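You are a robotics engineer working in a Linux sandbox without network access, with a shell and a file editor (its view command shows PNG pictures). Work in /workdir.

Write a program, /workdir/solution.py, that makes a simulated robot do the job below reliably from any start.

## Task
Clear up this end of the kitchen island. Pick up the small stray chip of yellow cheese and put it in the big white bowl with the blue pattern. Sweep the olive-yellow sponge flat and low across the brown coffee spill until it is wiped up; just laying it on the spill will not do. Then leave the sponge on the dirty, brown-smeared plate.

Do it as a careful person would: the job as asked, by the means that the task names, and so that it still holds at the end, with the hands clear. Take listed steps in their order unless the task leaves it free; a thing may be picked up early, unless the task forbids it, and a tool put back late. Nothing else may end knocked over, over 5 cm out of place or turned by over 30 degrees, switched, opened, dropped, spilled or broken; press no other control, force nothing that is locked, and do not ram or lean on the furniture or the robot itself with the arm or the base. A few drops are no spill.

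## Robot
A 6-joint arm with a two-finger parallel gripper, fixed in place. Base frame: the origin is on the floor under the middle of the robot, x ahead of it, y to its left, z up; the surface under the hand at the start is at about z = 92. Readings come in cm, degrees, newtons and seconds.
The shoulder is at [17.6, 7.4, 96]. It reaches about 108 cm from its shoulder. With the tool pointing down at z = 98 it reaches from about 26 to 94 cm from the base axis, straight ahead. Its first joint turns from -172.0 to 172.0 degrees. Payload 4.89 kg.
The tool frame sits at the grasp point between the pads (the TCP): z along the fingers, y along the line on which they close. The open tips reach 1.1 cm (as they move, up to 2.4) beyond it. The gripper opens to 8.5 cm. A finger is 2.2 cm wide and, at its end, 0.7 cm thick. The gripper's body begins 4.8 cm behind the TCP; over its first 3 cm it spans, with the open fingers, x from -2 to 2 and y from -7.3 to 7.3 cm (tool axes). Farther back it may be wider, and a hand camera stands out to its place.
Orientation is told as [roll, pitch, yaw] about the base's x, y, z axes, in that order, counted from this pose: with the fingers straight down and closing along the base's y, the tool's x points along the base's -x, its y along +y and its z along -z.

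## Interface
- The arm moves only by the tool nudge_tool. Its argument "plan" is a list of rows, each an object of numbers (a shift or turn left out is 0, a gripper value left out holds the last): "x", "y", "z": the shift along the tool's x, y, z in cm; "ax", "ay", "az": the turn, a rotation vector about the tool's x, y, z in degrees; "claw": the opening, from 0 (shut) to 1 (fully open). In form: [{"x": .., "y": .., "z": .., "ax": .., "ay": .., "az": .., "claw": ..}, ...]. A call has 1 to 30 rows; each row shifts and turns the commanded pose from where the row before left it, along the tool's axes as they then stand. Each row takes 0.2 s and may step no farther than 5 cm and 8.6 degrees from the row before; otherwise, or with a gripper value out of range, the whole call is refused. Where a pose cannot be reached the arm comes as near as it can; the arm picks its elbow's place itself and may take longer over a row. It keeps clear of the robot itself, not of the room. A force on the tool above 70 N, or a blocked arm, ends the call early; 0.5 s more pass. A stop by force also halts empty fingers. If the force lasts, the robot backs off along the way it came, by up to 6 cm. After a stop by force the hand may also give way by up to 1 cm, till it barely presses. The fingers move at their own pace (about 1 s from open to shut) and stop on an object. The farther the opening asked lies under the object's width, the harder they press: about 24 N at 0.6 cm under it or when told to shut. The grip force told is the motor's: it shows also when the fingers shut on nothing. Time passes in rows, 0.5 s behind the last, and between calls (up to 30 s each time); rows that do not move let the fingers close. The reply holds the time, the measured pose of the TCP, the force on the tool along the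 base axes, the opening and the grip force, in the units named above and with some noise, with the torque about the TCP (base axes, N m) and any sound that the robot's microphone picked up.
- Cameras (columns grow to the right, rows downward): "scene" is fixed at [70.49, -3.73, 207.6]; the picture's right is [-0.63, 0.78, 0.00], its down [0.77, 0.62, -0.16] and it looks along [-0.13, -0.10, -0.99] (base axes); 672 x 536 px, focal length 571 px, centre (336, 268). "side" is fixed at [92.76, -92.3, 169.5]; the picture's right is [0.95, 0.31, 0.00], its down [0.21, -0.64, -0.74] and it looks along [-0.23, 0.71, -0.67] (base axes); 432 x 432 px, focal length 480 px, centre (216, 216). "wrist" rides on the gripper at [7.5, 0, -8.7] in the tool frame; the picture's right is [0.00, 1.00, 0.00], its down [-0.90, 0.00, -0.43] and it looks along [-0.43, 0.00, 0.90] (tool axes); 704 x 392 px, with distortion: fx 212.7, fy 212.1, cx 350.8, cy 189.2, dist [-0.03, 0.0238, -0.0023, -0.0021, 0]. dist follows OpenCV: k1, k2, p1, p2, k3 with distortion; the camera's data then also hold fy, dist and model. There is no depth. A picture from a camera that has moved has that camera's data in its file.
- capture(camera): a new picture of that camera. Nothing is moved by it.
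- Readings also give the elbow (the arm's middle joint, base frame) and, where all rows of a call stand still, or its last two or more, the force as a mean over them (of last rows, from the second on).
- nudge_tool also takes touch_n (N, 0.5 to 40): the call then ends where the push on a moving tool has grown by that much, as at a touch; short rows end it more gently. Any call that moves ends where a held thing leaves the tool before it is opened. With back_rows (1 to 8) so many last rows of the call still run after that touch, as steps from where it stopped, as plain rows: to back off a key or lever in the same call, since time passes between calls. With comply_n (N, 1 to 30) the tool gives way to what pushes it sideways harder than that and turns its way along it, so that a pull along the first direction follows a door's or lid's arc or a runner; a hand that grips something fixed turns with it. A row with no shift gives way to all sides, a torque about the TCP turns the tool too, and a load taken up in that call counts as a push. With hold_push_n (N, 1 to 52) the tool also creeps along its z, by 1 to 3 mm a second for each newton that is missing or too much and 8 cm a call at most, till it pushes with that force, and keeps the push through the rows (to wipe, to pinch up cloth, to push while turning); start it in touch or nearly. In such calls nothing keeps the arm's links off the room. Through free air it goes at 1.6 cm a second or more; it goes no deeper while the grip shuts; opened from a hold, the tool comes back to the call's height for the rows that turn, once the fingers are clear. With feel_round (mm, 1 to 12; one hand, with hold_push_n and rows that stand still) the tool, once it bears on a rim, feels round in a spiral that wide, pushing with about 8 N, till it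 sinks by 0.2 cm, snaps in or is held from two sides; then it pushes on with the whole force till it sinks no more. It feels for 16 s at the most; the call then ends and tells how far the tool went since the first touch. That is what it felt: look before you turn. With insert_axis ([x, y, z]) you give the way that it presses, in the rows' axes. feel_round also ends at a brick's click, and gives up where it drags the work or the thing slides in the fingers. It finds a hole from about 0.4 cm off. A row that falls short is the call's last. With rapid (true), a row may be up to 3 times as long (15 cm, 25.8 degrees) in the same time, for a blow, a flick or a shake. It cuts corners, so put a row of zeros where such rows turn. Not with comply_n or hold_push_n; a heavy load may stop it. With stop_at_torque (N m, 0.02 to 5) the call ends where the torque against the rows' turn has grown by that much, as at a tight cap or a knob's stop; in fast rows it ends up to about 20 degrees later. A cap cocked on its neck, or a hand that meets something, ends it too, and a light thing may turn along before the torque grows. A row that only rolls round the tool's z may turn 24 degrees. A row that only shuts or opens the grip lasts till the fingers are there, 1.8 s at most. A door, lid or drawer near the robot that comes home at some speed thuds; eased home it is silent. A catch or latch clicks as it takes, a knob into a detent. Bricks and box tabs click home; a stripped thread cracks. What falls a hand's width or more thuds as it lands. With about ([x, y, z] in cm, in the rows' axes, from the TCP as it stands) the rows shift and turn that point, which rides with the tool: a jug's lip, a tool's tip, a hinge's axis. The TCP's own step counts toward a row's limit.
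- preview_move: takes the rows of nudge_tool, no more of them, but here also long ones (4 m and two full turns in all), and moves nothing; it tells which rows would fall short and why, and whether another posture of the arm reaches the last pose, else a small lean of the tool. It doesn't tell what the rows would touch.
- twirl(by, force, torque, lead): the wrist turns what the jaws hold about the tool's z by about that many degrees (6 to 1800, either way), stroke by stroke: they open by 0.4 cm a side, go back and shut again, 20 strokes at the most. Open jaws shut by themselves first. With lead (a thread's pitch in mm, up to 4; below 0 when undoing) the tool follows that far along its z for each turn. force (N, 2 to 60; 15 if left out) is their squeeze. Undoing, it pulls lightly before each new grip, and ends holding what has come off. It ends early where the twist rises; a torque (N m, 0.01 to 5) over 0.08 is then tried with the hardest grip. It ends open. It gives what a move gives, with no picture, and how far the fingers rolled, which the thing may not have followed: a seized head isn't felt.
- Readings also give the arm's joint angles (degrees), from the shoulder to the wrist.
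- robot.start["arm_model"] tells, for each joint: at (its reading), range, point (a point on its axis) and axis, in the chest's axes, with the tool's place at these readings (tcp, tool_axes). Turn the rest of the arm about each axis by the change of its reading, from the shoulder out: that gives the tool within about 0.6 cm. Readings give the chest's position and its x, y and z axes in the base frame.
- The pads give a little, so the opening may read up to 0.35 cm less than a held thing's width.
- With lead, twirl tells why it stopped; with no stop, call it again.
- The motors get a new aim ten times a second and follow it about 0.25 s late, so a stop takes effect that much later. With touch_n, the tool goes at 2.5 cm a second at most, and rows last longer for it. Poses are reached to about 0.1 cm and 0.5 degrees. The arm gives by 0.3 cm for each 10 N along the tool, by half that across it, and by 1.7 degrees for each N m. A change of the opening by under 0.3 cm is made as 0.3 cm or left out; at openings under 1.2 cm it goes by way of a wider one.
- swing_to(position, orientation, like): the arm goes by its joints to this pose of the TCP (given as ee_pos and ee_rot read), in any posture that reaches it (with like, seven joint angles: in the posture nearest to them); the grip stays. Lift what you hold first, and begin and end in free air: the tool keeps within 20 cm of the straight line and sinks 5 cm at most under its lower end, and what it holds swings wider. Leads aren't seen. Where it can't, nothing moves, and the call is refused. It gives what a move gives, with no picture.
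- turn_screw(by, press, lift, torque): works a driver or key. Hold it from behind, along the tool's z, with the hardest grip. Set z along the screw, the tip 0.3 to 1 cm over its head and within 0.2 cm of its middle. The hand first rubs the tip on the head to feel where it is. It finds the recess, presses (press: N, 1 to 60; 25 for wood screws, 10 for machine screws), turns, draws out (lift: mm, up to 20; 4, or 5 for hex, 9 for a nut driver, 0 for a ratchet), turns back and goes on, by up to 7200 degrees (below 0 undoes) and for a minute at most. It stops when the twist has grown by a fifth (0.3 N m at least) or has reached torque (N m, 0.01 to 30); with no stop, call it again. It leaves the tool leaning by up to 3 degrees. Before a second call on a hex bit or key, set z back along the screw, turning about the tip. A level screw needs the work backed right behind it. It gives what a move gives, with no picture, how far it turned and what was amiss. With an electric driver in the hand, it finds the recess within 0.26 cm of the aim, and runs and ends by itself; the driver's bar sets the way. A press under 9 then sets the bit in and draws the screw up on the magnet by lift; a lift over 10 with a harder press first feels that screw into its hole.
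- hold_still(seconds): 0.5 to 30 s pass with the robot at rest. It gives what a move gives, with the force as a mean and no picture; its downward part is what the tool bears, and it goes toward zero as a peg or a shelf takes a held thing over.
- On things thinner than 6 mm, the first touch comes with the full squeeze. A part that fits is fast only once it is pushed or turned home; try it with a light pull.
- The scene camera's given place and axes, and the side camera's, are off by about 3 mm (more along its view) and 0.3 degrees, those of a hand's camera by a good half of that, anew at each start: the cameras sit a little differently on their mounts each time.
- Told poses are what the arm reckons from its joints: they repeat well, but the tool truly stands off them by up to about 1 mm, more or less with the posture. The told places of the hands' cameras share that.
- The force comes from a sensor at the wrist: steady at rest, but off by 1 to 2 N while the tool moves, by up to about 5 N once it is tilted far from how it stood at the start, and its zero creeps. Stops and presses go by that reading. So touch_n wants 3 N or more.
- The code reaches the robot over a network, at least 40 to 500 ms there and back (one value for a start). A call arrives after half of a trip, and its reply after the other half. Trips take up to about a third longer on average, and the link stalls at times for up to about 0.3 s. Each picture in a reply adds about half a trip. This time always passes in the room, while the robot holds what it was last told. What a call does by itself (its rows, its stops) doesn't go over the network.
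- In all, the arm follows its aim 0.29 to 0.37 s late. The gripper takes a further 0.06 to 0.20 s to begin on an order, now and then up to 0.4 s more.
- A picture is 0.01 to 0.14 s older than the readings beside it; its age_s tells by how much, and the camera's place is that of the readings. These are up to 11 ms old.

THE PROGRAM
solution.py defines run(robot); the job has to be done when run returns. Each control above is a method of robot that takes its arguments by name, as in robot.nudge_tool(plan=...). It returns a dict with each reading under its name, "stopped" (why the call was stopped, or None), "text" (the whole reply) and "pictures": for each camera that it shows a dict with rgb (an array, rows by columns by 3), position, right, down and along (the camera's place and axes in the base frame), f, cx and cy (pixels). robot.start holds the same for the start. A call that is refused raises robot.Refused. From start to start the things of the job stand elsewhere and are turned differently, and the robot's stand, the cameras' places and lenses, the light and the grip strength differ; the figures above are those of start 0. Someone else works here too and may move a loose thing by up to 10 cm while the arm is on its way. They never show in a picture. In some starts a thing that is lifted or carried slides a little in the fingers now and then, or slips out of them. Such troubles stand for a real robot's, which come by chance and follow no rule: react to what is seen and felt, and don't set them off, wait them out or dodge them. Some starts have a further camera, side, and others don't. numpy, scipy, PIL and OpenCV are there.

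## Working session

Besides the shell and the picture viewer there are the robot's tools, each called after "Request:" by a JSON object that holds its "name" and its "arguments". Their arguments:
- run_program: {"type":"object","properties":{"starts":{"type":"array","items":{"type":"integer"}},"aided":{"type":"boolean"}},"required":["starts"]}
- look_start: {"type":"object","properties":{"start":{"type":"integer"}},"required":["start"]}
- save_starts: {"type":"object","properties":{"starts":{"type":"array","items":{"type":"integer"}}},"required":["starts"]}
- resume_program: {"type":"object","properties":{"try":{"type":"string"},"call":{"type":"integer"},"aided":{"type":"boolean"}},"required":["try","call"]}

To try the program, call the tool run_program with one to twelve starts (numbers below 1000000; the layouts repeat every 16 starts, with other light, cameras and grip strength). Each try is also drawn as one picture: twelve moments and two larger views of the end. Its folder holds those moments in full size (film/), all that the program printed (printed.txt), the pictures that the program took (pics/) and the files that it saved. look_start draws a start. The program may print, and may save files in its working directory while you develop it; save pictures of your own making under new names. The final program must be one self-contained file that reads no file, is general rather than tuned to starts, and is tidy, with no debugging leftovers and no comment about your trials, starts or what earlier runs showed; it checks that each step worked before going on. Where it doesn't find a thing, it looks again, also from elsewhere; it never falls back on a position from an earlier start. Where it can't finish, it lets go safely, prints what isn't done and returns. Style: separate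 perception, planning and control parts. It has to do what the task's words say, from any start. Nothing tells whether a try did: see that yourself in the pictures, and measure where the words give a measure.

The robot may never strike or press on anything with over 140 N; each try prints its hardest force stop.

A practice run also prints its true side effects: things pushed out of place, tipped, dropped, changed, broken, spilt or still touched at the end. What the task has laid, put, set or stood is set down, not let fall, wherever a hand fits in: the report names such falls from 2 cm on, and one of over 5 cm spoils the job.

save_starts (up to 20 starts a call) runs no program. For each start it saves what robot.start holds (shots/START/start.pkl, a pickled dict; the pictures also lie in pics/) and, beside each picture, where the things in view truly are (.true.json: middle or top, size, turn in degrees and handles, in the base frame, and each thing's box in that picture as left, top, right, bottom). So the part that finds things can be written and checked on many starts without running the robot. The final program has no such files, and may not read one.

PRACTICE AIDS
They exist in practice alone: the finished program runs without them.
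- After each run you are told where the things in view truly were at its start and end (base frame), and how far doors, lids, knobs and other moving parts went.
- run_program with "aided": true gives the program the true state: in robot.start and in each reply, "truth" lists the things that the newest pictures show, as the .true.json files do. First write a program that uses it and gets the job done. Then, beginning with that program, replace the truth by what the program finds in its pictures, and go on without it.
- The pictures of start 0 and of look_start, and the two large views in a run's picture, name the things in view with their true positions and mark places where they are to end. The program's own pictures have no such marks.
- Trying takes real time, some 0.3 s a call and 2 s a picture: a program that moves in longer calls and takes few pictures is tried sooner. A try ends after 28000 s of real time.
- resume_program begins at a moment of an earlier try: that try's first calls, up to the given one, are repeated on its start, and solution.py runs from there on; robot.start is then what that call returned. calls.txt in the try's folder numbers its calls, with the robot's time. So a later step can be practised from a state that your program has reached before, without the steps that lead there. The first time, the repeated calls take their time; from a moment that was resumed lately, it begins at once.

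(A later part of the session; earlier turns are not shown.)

View /workdir/tmp/m2.png

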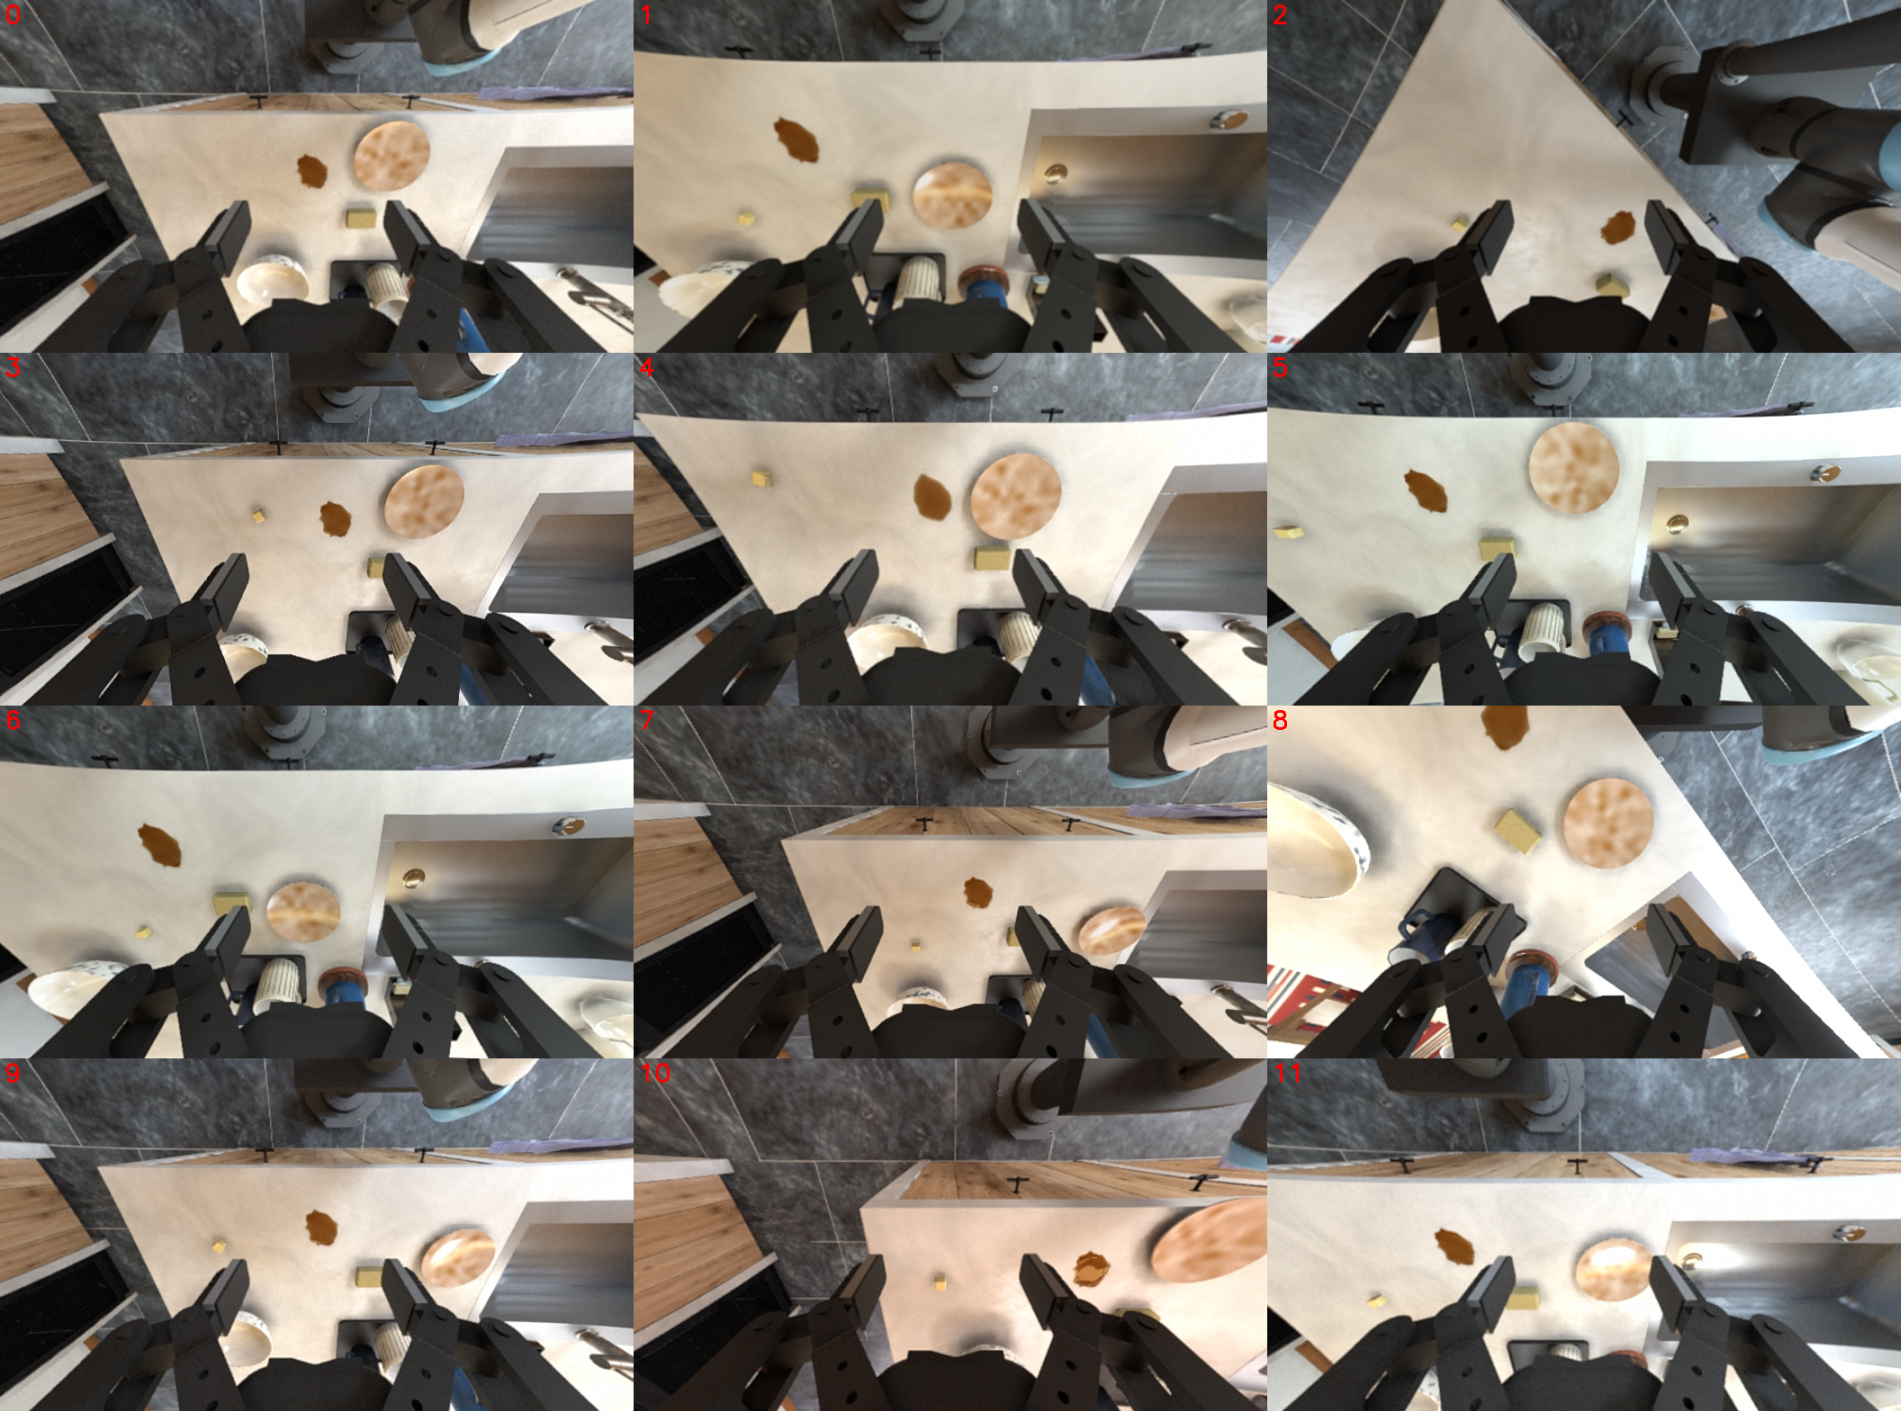

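View /workdir/tmp/m3.png

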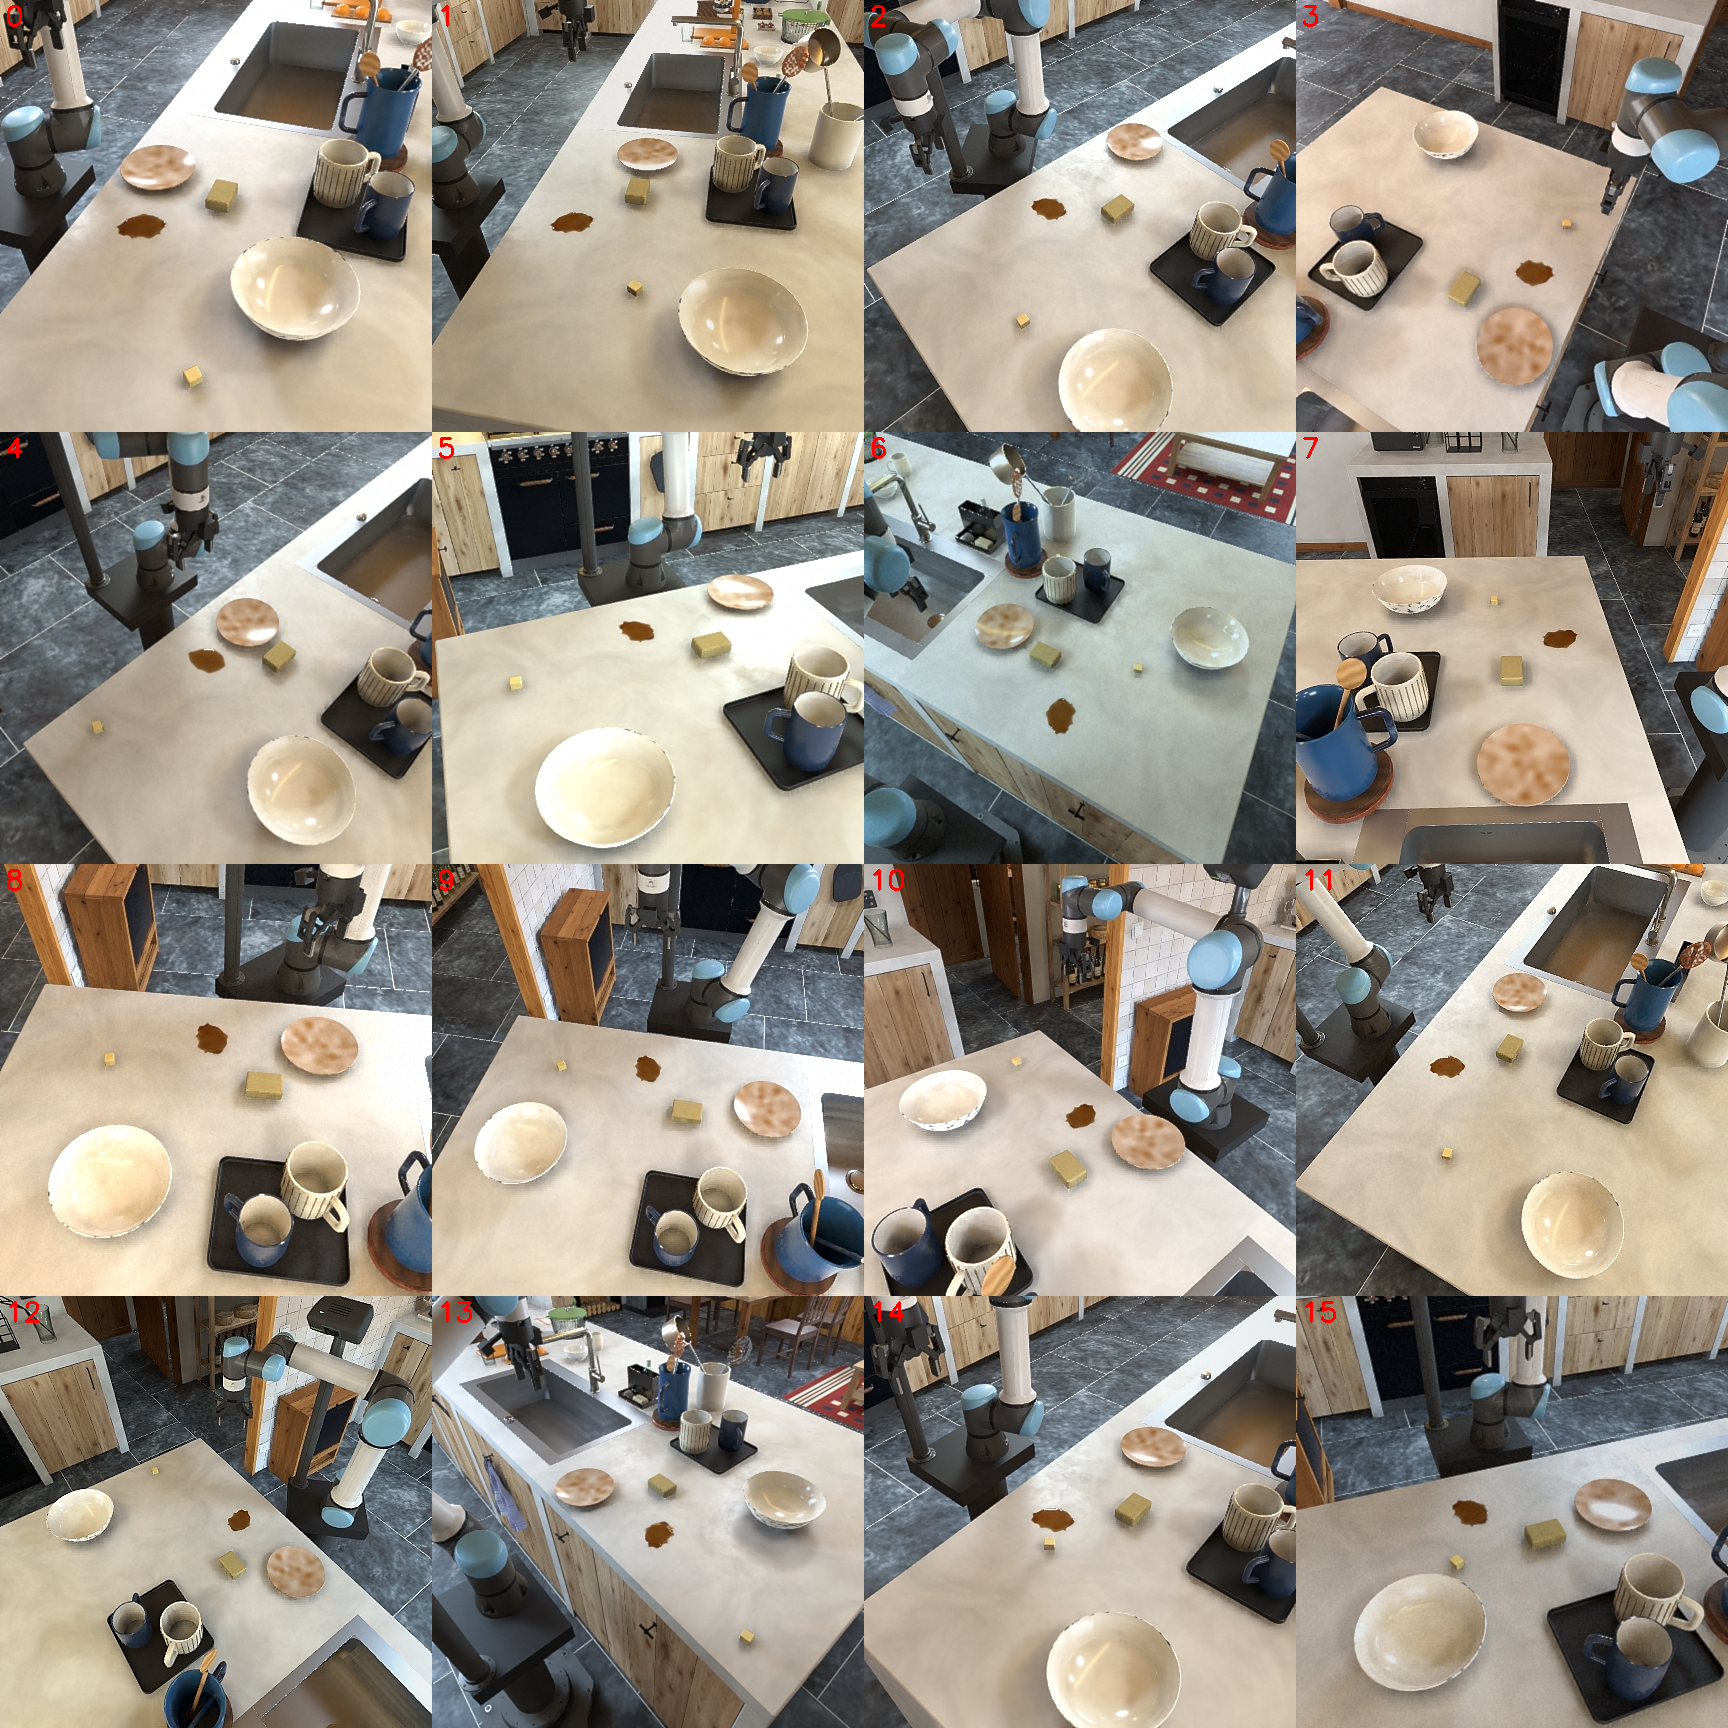

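Request:
{"name": "save_starts", "arguments": {"starts": [20,21,22,23,24,25,26,27,28,29,30,31,32,33,34,35,36,37,38,39]}}

```text
shots/20: start.pkl, pics/000_scene.true.json, pics/000_wrist.true.json, pics/000_side.true.json
shots/21: start.pkl, pics/000_scene.true.json, pics/000_wrist.true.json, pics/000_side.true.json
shots/22: start.pkl, pics/000_scene.true.json, pics/000_wrist.true.json, pics/000_side.true.json
shots/23: start.pkl, pics/000_scene.true.json, pics/000_wrist.true.json, pics/000_side.true.json
shots/24: start.pkl, pics/000_scene.true.json, pics/000_wrist.true.json, pics/000_side.true.json
shots/25: start.pkl, pics/000_scene.true.json, pics/000_wrist.true.json, pics/000_side.true.json
shots/26: start.pkl, pics/000_scene.true.json, pics/000_wrist.true.json, pics/000_side.true.json
shots/27: start.pkl, pics/000_scene.true.json, pics/000_wrist.true.json, pics/000_side.true.json
shots/28: start.pkl, pics/000_scene.true.json, pics/000_wrist.true.json, pics/000_side.true.json
shots/29: start.pkl, pics/000_scene.true.json, pics/000_wrist.true.json, pics/000_side.true.json
shots/30: start.pkl, pics/000_scene.true.json, pics/000_wrist.true.json, pics/000_side.true.json
shots/31: start.pkl, pics/000_scene.true.json, pics/000_wrist.true.json, pics/000_side.true.json
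shots/32: start.pkl, pics/000_scene.true.json, pics/000_wrist.true.json, pics/000_side.true.json
shots/33: start.pkl, pics/000_scene.true.json, pics/000_wrist.true.json, pics/000_side.true.json
shots/34: start.pkl, pics/000_scene.true.json, pics/000_wrist.true.json, pics/000_side.true.json
shots/35: start.pkl, pics/000_scene.true.json, pics/000_wrist.true.json, pics/000_side.true.json
shots/36: start.pkl, pics/000_scene.true.json, pics/000_wrist.true.json, pics/000_side.true.json
shots/37: start.pkl, pics/000_scene.true.json, pics/000_wrist.true.json, pics/000_side.true.json
shots/38: start.pkl, pics/000_scene.true.json, pics/000_wrist.true.json, pics/000_side.true.json
shots/39: start.pkl, pics/000_scene.true.json, pics/000_wrist.true.json, pics/000_side.true.json
```

Request:
{"name": "save_starts", "arguments": {"starts": [40,41,42,43,44,45,46,47,48,49,50,51,52,53,54,55,56,57,58,59]}}

```text
shots/40: start.pkl, pics/000_scene.true.json, pics/000_wrist.true.json, pics/000_side.true.json
shots/41: start.pkl, pics/000_scene.true.json, pics/000_wrist.true.json, pics/000_side.true.json
shots/42: start.pkl, pics/000_scene.true.json, pics/000_wrist.true.json, pics/000_side.true.json
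shots/43: start.pkl, pics/000_scene.true.json, pics/000_wrist.true.json, pics/000_side.true.json
shots/44: start.pkl, pics/000_scene.true.json, pics/000_wrist.true.json, pics/000_side.true.json
shots/45: start.pkl, pics/000_scene.true.json, pics/000_wrist.true.json, pics/000_side.true.json
shots/46: start.pkl, pics/000_scene.true.json, pics/000_wrist.true.json, pics/000_side.true.json
shots/47: start.pkl, pics/000_scene.true.json, pics/000_wrist.true.json, pics/000_side.true.json
shots/48: start.pkl, pics/000_scene.true.json, pics/000_wrist.true.json, pics/000_side.true.json
shots/49: start.pkl, pics/000_scene.true.json, pics/000_wrist.true.json, pics/000_side.true.json
shots/50: start.pkl, pics/000_scene.true.json, pics/000_wrist.true.json, pics/000_side.true.json
shots/51: start.pkl, pics/000_scene.true.json, pics/000_wrist.true.json, pics/000_side.true.json
shots/52: start.pkl, pics/000_scene.true.json, pics/000_wrist.true.json, pics/000_side.true.json
shots/53: start.pkl, pics/000_scene.true.json, pics/000_wrist.true.json, pics/000_side.true.json
shots/54: start.pkl, pics/000_scene.true.json, pics/000_wrist.true.json, pics/000_side.true.json
shots/55: start.pkl, pics/000_scene.true.json, pics/000_wrist.true.json, pics/000_side.true.json
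shots/56: start.pkl, pics/000_scene.true.json, pics/000_wrist.true.json, pics/000_side.true.json
shots/57: start.pkl, pics/000_scene.true.json, pics/000_wrist.true.json, pics/000_side.true.json
shots/58: start.pkl, pics/000_scene.true.json, pics/000_wrist.true.json, pics/000_side.true.json
shots/59: start.pkl, pics/000_scene.true.json, pics/000_wrist.true.json, pics/000_side.true.json
```

```bash
cd /workdir; python3 -c "
import pickle,json,numpy as np
from scipy.spatial.transform import Rotation as Ro
np.set_printoptions(precision=3,suppress=True,linewidth=200)
for i in range(60):
    s=pickle.load(open(f'shots/{i}/start.pkl','rb'))
    R=Ro.from_euler('xyz',s['ee_rot'],degrees=True).as_matrix()@np.diag([-1,1,-1])
    w=s['pictures']['wrist']
    print(i,len(s['pictures']),s['ee_rot'],R.T@(w['position']-s['ee_pos']),R.T@w['along'],w['f'],w.get('model'),w.get('dist'),w['rgb'].shape[:2],s['pictures']['scene']['rgb'].shape[:2],'dist' in s['pictures']['scene'])
"
```

```text
0 3 [-0.1, 0.0, 0.0] [ 7.49  -0.055 -8.74 ] [-0.43   0.001  0.903] 212.7 radial [-0.03   0.024 -0.002 -0.002  0.   ] (392, 704) (536, 672) False
1 3 [0.0, 0.0, 0.0] [ 7.55  0.03 -8.71] [-0.429  0.001  0.903] 212.7 radial [-0.03   0.024 -0.002 -0.002  0.   ] (392, 704) (536, 672) False
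2 3 [0.0, 0.0, 0.0] [ 7.53  0.02 -8.76] [-0.43  -0.001  0.903] 212.7 radial [-0.03   0.024 -0.002 -0.002  0.   ] (392, 704) (536, 672) False
3 3 [0.0, 0.0, 0.0] [ 7.53  0.04 -8.71] [-0.43  -0.     0.903] 212.7 radial [-0.03   0.024 -0.002 -0.002  0.   ] (392, 704) (536, 672) False
4 3 [0.0, 0.0, 0.0] [ 7.52 -0.04 -8.73] [-0.429  0.001  0.903] 212.7 radial [-0.03   0.024 -0.002 -0.002  0.   ] (392, 704) (536, 672) False
5 3 [0.0, -0.2, 0.0] [ 7.49  -0.03  -8.736] [-0.43   0.002  0.903] 212.7 radial [-0.03   0.024 -0.002 -0.002  0.   ] (392, 704) (536, 672) False
6 3 [0.0, 0.0, -0.1] [ 7.51  -0.013 -8.71 ] [-0.43  -0.001  0.903] 212.7 radial [-0.03   0.024 -0.002 -0.002  0.   ] (392, 704) (536, 672) False
7 3 [0.0, 0.0, -0.1] [ 7.49   0.037 -8.74 ] [-0.43   0.001  0.903] 212.7 radial [-0.03   0.024 -0.002 -0.002  0.   ] (392, 704) (536, 672) False
8 3 [0.1, 0.0, -0.1] [ 7.52  -0.018 -8.75 ] [-0.429  0.     0.903] 212.7 radial [-0.03   0.024 -0.002 -0.002  0.   ] (392, 704) (536, 672) False
9 3 [-0.1, 0.0, 0.0] [ 7.52  -0.045 -8.74 ] [-0.43  -0.001  0.903] 212.7 radial [-0.03   0.024 -0.002 -0.002  0.   ] (392, 704) (536, 672) False
10 3 [-0.1, 0.0, 0.0] [ 7.5    0.055 -8.73 ] [-0.43  -0.     0.903] 212.7 radial [-0.03   0.024 -0.002 -0.002  0.   ] (392, 704) (536, 672) False
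11 3 [0.0, 0.0, 0.0] [ 7.47  0.02 -8.73] [-0.43   0.001  0.903] 212.7 radial [-0.03   0.024 -0.002 -0.002  0.   ] (392, 704) (536, 672) False
12 3 [0.0, 0.0, 0.0] [ 7.48  0.02 -8.73] [-0.429  0.001  0.903] 212.7 radial [-0.03   0.024 -0.002 -0.002  0.   ] (392, 704) (536, 672) False
13 3 [0.0, -0.1, -0.1] [ 7.535 -0.023 -8.723] [-0.43  -0.001  0.903] 212.7 radial [-0.03   0.024 -0.002 -0.002  0.   ] (392, 704) (536, 672) False
14 3 [0.0, 0.0, 0.0] [ 7.5  -0.04 -8.73] [-0.43   0.001  0.903] 212.7 radial [-0.03   0.024 -0.002 -0.002  0.   ] (392, 704) (536, 672) False
15 3 [0.0, 0.0, 0.0] [ 7.46 -0.01 -8.74] [-0.432  0.     0.902] 212.7 radial [-0.03   0.024 -0.002 -0.002  0.   ] (392, 704) (536, 672) False
16 3 [0.0, 0.0, 0.0] [ 7.48 -0.01 -8.73] [-0.43  -0.001  0.903] 212.7 radial [-0.03   0.024 -0.002 -0.002  0.   ] (392, 704) (536, 672) False
17 3 [0.0, 0.0, 0.0] [ 7.49  0.02 -8.74] [-0.43  -0.001  0.903] 212.7 radial [-0.03   0.024 -0.002 -0.002  0.   ] (392, 704) (536, 672) False
18 3 [0.0, 0.0, 0.0] [ 7.47  0.   -8.74] [-0.432 -0.001  0.902] 212.7 radial [-0.03   0.024 -0.002 -0.002  0.   ] (392, 704) (536, 672) False
19 3 [0.0, 0.0, 0.0] [ 7.5  -0.01 -8.74] [-0.429 -0.001  0.903] 212.7 radial [-0.03   0.024 -0.002 -0.002  0.   ] (392, 704) (536, 672) False
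20 3 [0.0, 0.0, 0.0] [ 7.53 -0.04 -8.72] [-0.43  -0.001  0.903] 212.7 radial [-0.03   0.024 -0.002 -0.002  0.   ] (392, 704) (536, 672) False
21 3 [0.0, 0.0, 0.0] [ 7.48 -0.03 -8.73] [-0.431  0.001  0.902] 212.7 radial [-0.03   0.024 -0.002 -0.002  0.   ] (392, 704) (536, 672) False
22 3 [0.0, 0.0, -0.1] [ 7.47  -0.013 -8.72 ] [-0.431  0.     0.902] 212.7 radial [-0.03   0.024 -0.002 -0.002  0.   ] (392, 704) (536, 672) False
23 3 [0.0, 0.0, -0.1] [ 7.5   -0.043 -8.73 ] [-0.429  0.     0.903] 212.7 radial [-0.03   0.024 -0.002 -0.002  0.   ] (392, 704) (536, 672) False
24 3 [0.0, 0.0, 0.0] [ 7.51  0.02 -8.75] [-0.431 -0.003  0.902] 212.7 radial [-0.03   0.024 -0.002 -0.002  0.   ] (392, 704) (536, 672) False
25 3 [0.0, 0.0, 0.1] [ 7.51   0.043 -8.75 ] [-0.429 -0.     0.903] 212.7 radial [-0.03   0.024 -0.002 -0.002  0.   ] (392, 704) (536, 672) False
26 3 [0.0, 0.0, 0.0] [ 7.51  0.02 -8.76] [-0.43   0.     0.903] 212.7 radial [-0.03   0.024 -0.002 -0.002  0.   ] (392, 704) (536, 672) False
27 3 [-0.1, 0.0, 0.1] [ 7.54  -0.012 -8.73 ] [-0.43   0.     0.903] 212.7 radial [-0.03   0.024 -0.002 -0.002  0.   ] (392, 704) (536, 672) False
28 3 [0.0, 0.0, 0.0] [ 7.49  0.01 -8.74] [-0.431  0.     0.902] 212.7 radial [-0.03   0.024 -0.002 -0.002  0.   ] (392, 704) (536, 672) False
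29 3 [-0.1, 0.0, 0.0] [ 7.49   0.025 -8.77 ] [-0.429  0.001  0.903] 212.7 radial [-0.03   0.024 -0.002 -0.002  0.   ] (392, 704) (536, 672) False
30 3 [-0.1, 0.2, 0.3] [ 7.49   0.004 -8.704] [-0.431  0.001  0.903] 212.7 radial [-0.03   0.024 -0.002 -0.002  0.   ] (392, 704) (536, 672) False
31 3 [-0.1, 0.0, 0.1] [ 7.51  -0.052 -8.72 ] [-0.433 -0.001  0.902] 212.7 radial [-0.03   0.024 -0.002 -0.002  0.   ] (392, 704) (536, 672) False
32 3 [0.0, 0.0, -0.1] [ 7.55   0.007 -8.72 ] [-0.429  0.     0.903] 212.7 radial [-0.03   0.024 -0.002 -0.002  0.   ] (392, 704) (536, 672) False
33 3 [-0.1, -0.2, 0.1] [ 7.55  -0.012 -8.736] [-0.429  0.001  0.903] 212.7 radial [-0.03   0.024 -0.002 -0.002  0.   ] (392, 704) (536, 672) False
34 3 [0.0, 0.0, 0.0] [ 7.46 -0.02 -8.72] [-0.431 -0.003  0.902] 212.7 radial [-0.03   0.024 -0.002 -0.002  0.   ] (392, 704) (536, 672) False
35 3 [0.0, 0.0, 0.0] [ 7.49  0.02 -8.73] [-0.429 -0.001  0.903] 212.7 radial [-0.03   0.024 -0.002 -0.002  0.   ] (392, 704) (536, 672) False
36 3 [0.0, -0.2, 0.0] [ 7.54  -0.01  -8.716] [-0.43  -0.001  0.903] 212.7 radial [-0.03   0.024 -0.002 -0.002  0.   ] (392, 704) (536, 672) False
37 3 [-0.1, 0.2, -0.1] [ 7.491 -0.058 -8.744] [-0.43   0.001  0.903] 212.7 radial [-0.03   0.024 -0.002 -0.002  0.   ] (392, 704) (536, 672) False
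38 3 [0.0, 0.0, 0.0] [ 7.52  0.02 -8.75] [-0.43  -0.001  0.903] 212.7 radial [-0.03   0.024 -0.002 -0.002  0.   ] (392, 704) (536, 672) False
39 3 [0.0, 0.0, 0.0] [ 7.55  0.   -8.71] [-0.431  0.001  0.902] 212.7 radial [-0.03   0.024 -0.002 -0.002  0.   ] (392, 704) (536, 672) False
40 3 [0.0, 0.0, 0.0] [ 7.49 -0.02 -8.71] [-0.432 -0.001  0.902] 212.7 radial [-0.03   0.024 -0.002 -0.002  0.   ] (392, 704) (536, 672) False
41 3 [0.0, 0.0, 0.0] [ 7.49 -0.01 -8.74] [-0.43  -0.     0.903] 212.7 radial [-0.03   0.024 -0.002 -0.002  0.   ] (392, 704) (536, 672) False
42 3 [0.0, 0.0, -0.1] [ 7.48  -0.023 -8.74 ] [-0.43  -0.001  0.903] 212.7 radial [-0.03   0.024 -0.002 -0.002  0.   ] (392, 704) (536, 672) False
43 3 [0.0, -0.1, 0.1] [ 7.505 -0.017 -8.713] [-0.43  -0.     0.903] 212.7 radial [-0.03   0.024 -0.002 -0.002  0.   ] (392, 704) (536, 672) False
44 3 [0.1, 0.0, 0.0] [ 7.51  -0.005 -8.7  ] [-0.431  0.     0.902] 212.7 radial [-0.03   0.024 -0.002 -0.002  0.   ] (392, 704) (536, 672) False
45 3 [0.1, 0.0, -0.2] [ 7.51  -0.021 -8.75 ] [-0.43  -0.002  0.903] 212.7 radial [-0.03   0.024 -0.002 -0.002  0.   ] (392, 704) (536, 672) False
46 3 [0.0, 0.0, 0.0] [ 7.5   0.02 -8.71] [-0.43  -0.001  0.903] 212.7 radial [-0.03   0.024 -0.002 -0.002  0.   ] (392, 704) (536, 672) False
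47 3 [0.1, 0.1, 0.0] [ 7.475 -0.005 -8.717] [-0.431 -0.001  0.902] 212.7 radial [-0.03   0.024 -0.002 -0.002  0.   ] (392, 704) (536, 672) False
48 3 [0.0, -0.1, 0.0] [ 7.515  0.02  -8.743] [-0.43   0.     0.903] 212.7 radial [-0.03   0.024 -0.002 -0.002  0.   ] (392, 704) (536, 672) False
49 3 [0.1, 0.0, 0.0] [ 7.51  -0.035 -8.71 ] [-0.43  -0.     0.903] 212.7 radial [-0.03   0.024 -0.002 -0.002  0.   ] (392, 704) (536, 672) False
50 3 [-0.1, 0.1, 0.0] [ 7.555  0.005 -8.737] [-0.431 -0.001  0.902] 212.7 radial [-0.03   0.024 -0.002 -0.002  0.   ] (392, 704) (536, 672) False
51 3 [-0.1, 0.0, 0.0] [ 7.45  -0.045 -8.75 ] [-0.431  0.001  0.902] 212.7 radial [-0.03   0.024 -0.002 -0.002  0.   ] (392, 704) (536, 672) False
52 3 [-0.1, 0.0, -0.1] [ 7.53   0.002 -8.72 ] [-0.43   0.003  0.903] 212.7 radial [-0.03   0.024 -0.002 -0.002  0.   ] (392, 704) (536, 672) False
53 3 [-0.1, -0.1, -0.1] [ 7.505 -0.048 -8.743] [-0.43   0.001  0.903] 212.7 radial [-0.03   0.024 -0.002 -0.002  0.   ] (392, 704) (536, 672) False
54 3 [0.0, 0.0, 0.0] [ 7.47  0.   -8.74] [-0.428  0.     0.903] 212.7 radial [-0.03   0.024 -0.002 -0.002  0.   ] (392, 704) (536, 672) False
55 3 [0.0, 0.0, 0.0] [ 7.49 -0.02 -8.72] [-0.43  -0.001  0.903] 212.7 radial [-0.03   0.024 -0.002 -0.002  0.   ] (392, 704) (536, 672) False
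56 3 [0.0, 0.0, 0.0] [ 7.5   0.03 -8.74] [-0.429  0.     0.903] 212.7 radial [-0.03   0.024 -0.002 -0.002  0.   ] (392, 704) (536, 672) False
57 3 [0.1, 0.0, -0.1] [ 7.52   0.012 -8.72 ] [-0.429 -0.001  0.903] 212.7 radial [-0.03   0.024 -0.002 -0.002  0.   ] (392, 704) (536, 672) False
58 3 [-0.1, 0.0, -0.1] [ 7.51   0.012 -8.7  ] [-0.431 -0.     0.902] 212.7 radial [-0.03   0.024 -0.002 -0.002  0.   ] (392, 704) (536, 672) False
59 3 [0.0, -0.1, -0.1] [ 7.505  0.007 -8.713] [-0.429 -0.     0.903] 212.7 radial [-0.03   0.024 -0.002 -0.002  0.   ] (392, 704) (536, 672) False
```

```bash
cd /workdir; mkdir -p dev; cat > dev/base.py <<'E'
import numpy as np, pickle
from scipy.spatial.transform import Rotation as Ro
np.set_printoptions(precision=2,suppress=True,linewidth=200)
DOWN=np.diag([-1.,1,-1])
def rot_of(r): return Ro.from_euler('xyz',r,degrees=True).as_matrix()@DOWN
def down(yaw=0): return rot_of([0,0,yaw])
class Arm:
    def __init__(s,robot):
        s.robot=robot; s.r=robot.start; s.truth={}
        s.take(s.r)
    def take(s,r):
        s.r=r; s.p=np.array(r['ee_pos'],float); s.R=rot_of(r['ee_rot'])
        for t in r.get('truth',[]) or []: s.truth[t['name']]=t
        return r
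    def rows(s,way,step=4.5,turn=8):
        p,R=s.p,s.R; rows=[]
        for q,Q in way:
            q=np.array(q,float)
            rv=Ro.from_matrix(R.T@Q).as_rotvec()
            n=int(max(1,np.ceil(np.linalg.norm(q-p)/step),np.ceil(np.degrees(np.linalg.norm(rv))/turn)))
            d=(q-p)/n; dR=Ro.from_rotvec(rv/n).as_matrix()
            for i in range(n):
                l=R.T@d; a=np.degrees(rv/n)
                rows.append(dict(x=l[0],y=l[1],z=l[2],ax=a[0],ay=a[1],az=a[2])); R=R@dR
            p=q
        return [{k:float(v) for k,v in r.items()} for r in rows]
    def go(s,p,R=None,claw=None,step=4.5,**kw):
        R=s.R if R is None else R
        rows=s.rows([(p,R)],step)
        if claw is not None: rows[0]['claw']=claw
        while rows:
            s.take(s.robot.nudge_tool(plan=rows[:30],**kw)); rows=rows[30:]
            if s.r['stopped']: break
        s.log('go',np.array(p))
        return s.r
    def grip(s,c):
        s.take(s.robot.nudge_tool(plan=[dict(claw=c)])); s.log('grip',c)
    def log(s,*a):
        r=s.r; print(*a,'| t',r['time_s'],r['ee_pos'],r['ee_rot'],'F',r['ft_force'],'gap',r['finger_gap'],r['finger_force'],r['stopped'],list(r.get('pictures',{})))
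    def snap(s,name,cams=('wrist',)):
        out={}
        for c in cams:
            r=s.robot.capture(camera=c); out[c]=r
            for t in r.get('truth',[]) or []: s.truth[t['name']]=t
        pickle.dump(out,open(name+'.pkl','wb'))
        return out
E
cat dev/base.py > solution.py; cat >> solution.py <<'E'
def run(robot):
    a=Arm(robot); T=a.truth
    print(robot.start['truth'])
    r=robot.capture(camera='scene'); print({k:v for k,v in r.items() if k!='pictures'})
    c=np.array(T['hard cheese']['centre']); b=np.array(T['patterned bowl']['centre']); pl=np.array(T['supper plate']['centre'])
    a.go([c[0],c[1],112],down()); print(a.r['text']); print(a.r.keys())
    r=robot.preview_move(plan=[dict(x=-60)]); print(r)
    spot=np.array([60,-30.])
    a.go([*spot,100],down())
    for g in (1,0.6,0.28,0):
        a.grip(g)
        a.go([*spot,95.5]); a.go([*spot,92],step=0.2,touch_n=3); print(a.r['text'])
        a.take(robot.hold_still(seconds=0.5)); a.log('still')
        a.take(robot.nudge_tool(plan=[dict(z=-3)])); a.log('up3')
    a.go([*spot,110]); 
    u=np.array([-0.9,0.436]); R=down(np.degrees(np.arctan2(-u[1],-u[0])))
    a.go([b[0],b[1],110],R)
    for d in (0,2,3.5,5,6.5,8,9):
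        xy=b[:2]+u*d
        z0=97.5+max(0,d-4)*0.9
        a.go([*xy,z0],R); a.go([*xy,z0-4],R,step=0.2,touch_n=3)
        a.take(robot.hold_still(seconds=0.5)); a.log('bowl',d)
        a.go([*xy,z0+1],R)
    a.go([*xy,112]); a.go([pl[0],pl[1],112],down())
    for d in (0,3,5,7):
        xy=pl[:2]+np.array([d,0])
        a.go([*xy,97.5]); a.go([*xy,93.5],step=0.2,touch_n=3)
        a.take(robot.hold_still(seconds=0.5)); a.log('plate',d)
        a.go([*xy,97.5])
    a.go([*xy,115])
E
```

```text
(no output)
```

Request:
{"name": "run_program", "arguments": {"starts": [10], "aided": true}}

```text
start 10: the program ran to its end; ended at 112 s after 73 calls; force stops 0; side effects: none; picture: runs/004_start10/film.png
truly, at the start (base frame, cm): hard cheese middle [52.7, -50.7, 93.0], turned -179.0 degrees; patterned bowl middle [82.1, -37.7, 96.3], turned 77.0 degrees; sponge middle [65.0, 0.0, 93.6]; supper plate middle [41.9, 4.9, 93.0], turned -88.0 degrees
truly, at the end (base frame, cm): hard cheese middle [52.7, -50.7, 93.0], turned -179.0 degrees; patterned bowl middle [82.1, -37.7, 96.3], turned 77.0 degrees; sponge middle [65.0, 0.0, 93.6]; supper plate middle [41.9, 4.9, 93.0], turned -88.0 degrees
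.1, 0.1] gap 0.0 30.0 None []
go [ 41.9   4.9 112. ] | t 85.2 [42.06, 5.06, 112.28] [0.4, 0.0, -0.3] F [0.5, -0.6, 0.2] gap 0.0 30.0 None []
go [41.9  4.9 97.5] | t 86.8 [41.79, 4.84, 97.59] [0.5, 0.2, -0.4] F [0.6, 0.3, 0.6] gap 0.0 29.9 None []
go [41.9  4.9 93.5] | t 90.2 [41.92, 4.84, 95.3] [0.5, 0.1, -0.4] F [0.5, -0.3, 0.8] gap 0.0 30.1 stopped in row 14: the force on the tool changed by as much as was asked; the commanded pose now lies on the row's line, as far along as the tool got []
plate 0 | t 91.3 [41.92, 4.84, 95.31] [0.5, 0.1, -0.4] F [0.6, -0.3, 0.9] gap 0.0 29.8 None []
go [41.9  4.9 97.5] | t 92.3 [41.9, 4.88, 97.54] [0.5, 0.1, -0.4] F [-0.2, 0.0, -0.1] gap 0.0 29.7 None []
go [44.9  4.9 97.5] | t 93.2 [44.91, 4.89, 97.44] [0.5, 0.2, -0.4] F [-0.7, -0.1, 0.2] gap 0.0 30.5 None []
go [44.9  4.9 93.5] | t 96.5 [44.96, 4.87, 95.3] [0.5, 0.1, -0.4] F [0.0, -0.1, 0.6] gap 0.0 30.0 stopped in row 13: the force on the tool changed by as much as was asked; the commanded pose now lies on the row's line, as far along as the tool got []
plate 3 | t 97.6 [44.96, 4.87, 95.3] [0.5, 0.1, -0.4] F [0.4, -0.3, 0.3] gap 0.0 29.6 None []
go [44.9  4.9 97.5] | t 98.6 [44.9, 4.96, 97.5] [0.5, 0.1, -0.4] F [0.4, 0.0, -0.2] gap 0.0 29.8 None []
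go [46.9  4.9 97.5] | t 99.5 [46.92, 4.93, 97.53] [0.5, 0.2, -0.4] F [-0.6, -0.3, 0.1] gap 0.0 30.3 None []
go [46.9  4.9 93.5] | t 102.9 [46.92, 4.94, 95.33] [0.5, 0.1, -0.4] F [0.2, -0.2, 1.1] gap 0.0 29.6 stopped in row 14: the force on the tool changed by as much as was asked; the commanded pose now lies on the row's line, as far along as the tool got []
plate 5 | t 104.0 [46.92, 4.94, 95.33] [0.5, 0.1, -0.4] F [0.4, -0.4, 0.4] gap 0.0 30.4 None []
go [46.9  4.9 97.5] | t 104.9 [46.84, 4.94, 97.48] [0.5, 0.1, -0.4] F [0.1, 0.0, -0.4] gap 0.0 30.1 None []
go [48.9  4.9 97.5] | t 105.9 [48.92, 4.88, 97.53] [0.5, 0.2, -0.4] F [0.0, -0.1, 0.3] gap 0.0 30.1 None []
go [48.9  4.9 93.5] | t 108.5 [48.91, 4.87, 95.96] [0.5, 0.1, -0.4] F [0.6, -0.3, 0.4] gap 0.0 30.1 stopped in row 10: the force on the tool changed by as much as was asked; the commanded pose now lies on the row's line, as far along as the tool got []
plate 7 | t 109.6 [48.91, 4.87, 95.96] [0.5, 0.1, -0.4] F [0.1, -0.2, 0.3] gap 0.0 29.9 None []
go [48.9  4.9 97.5] | t 110.6 [48.91, 4.85, 97.52] [0.5, 0.1, -0.4] F [0.4, 0.1, -0.5] gap 0.0 30.1 None []
go [ 48.9   4.9 115. ] | t 112.2 [48.9, 5.05, 114.95] [0.3, 0.1, -0.4] F [0.5, -0.2, -0.4] gap 0.0 30.2 None []
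```

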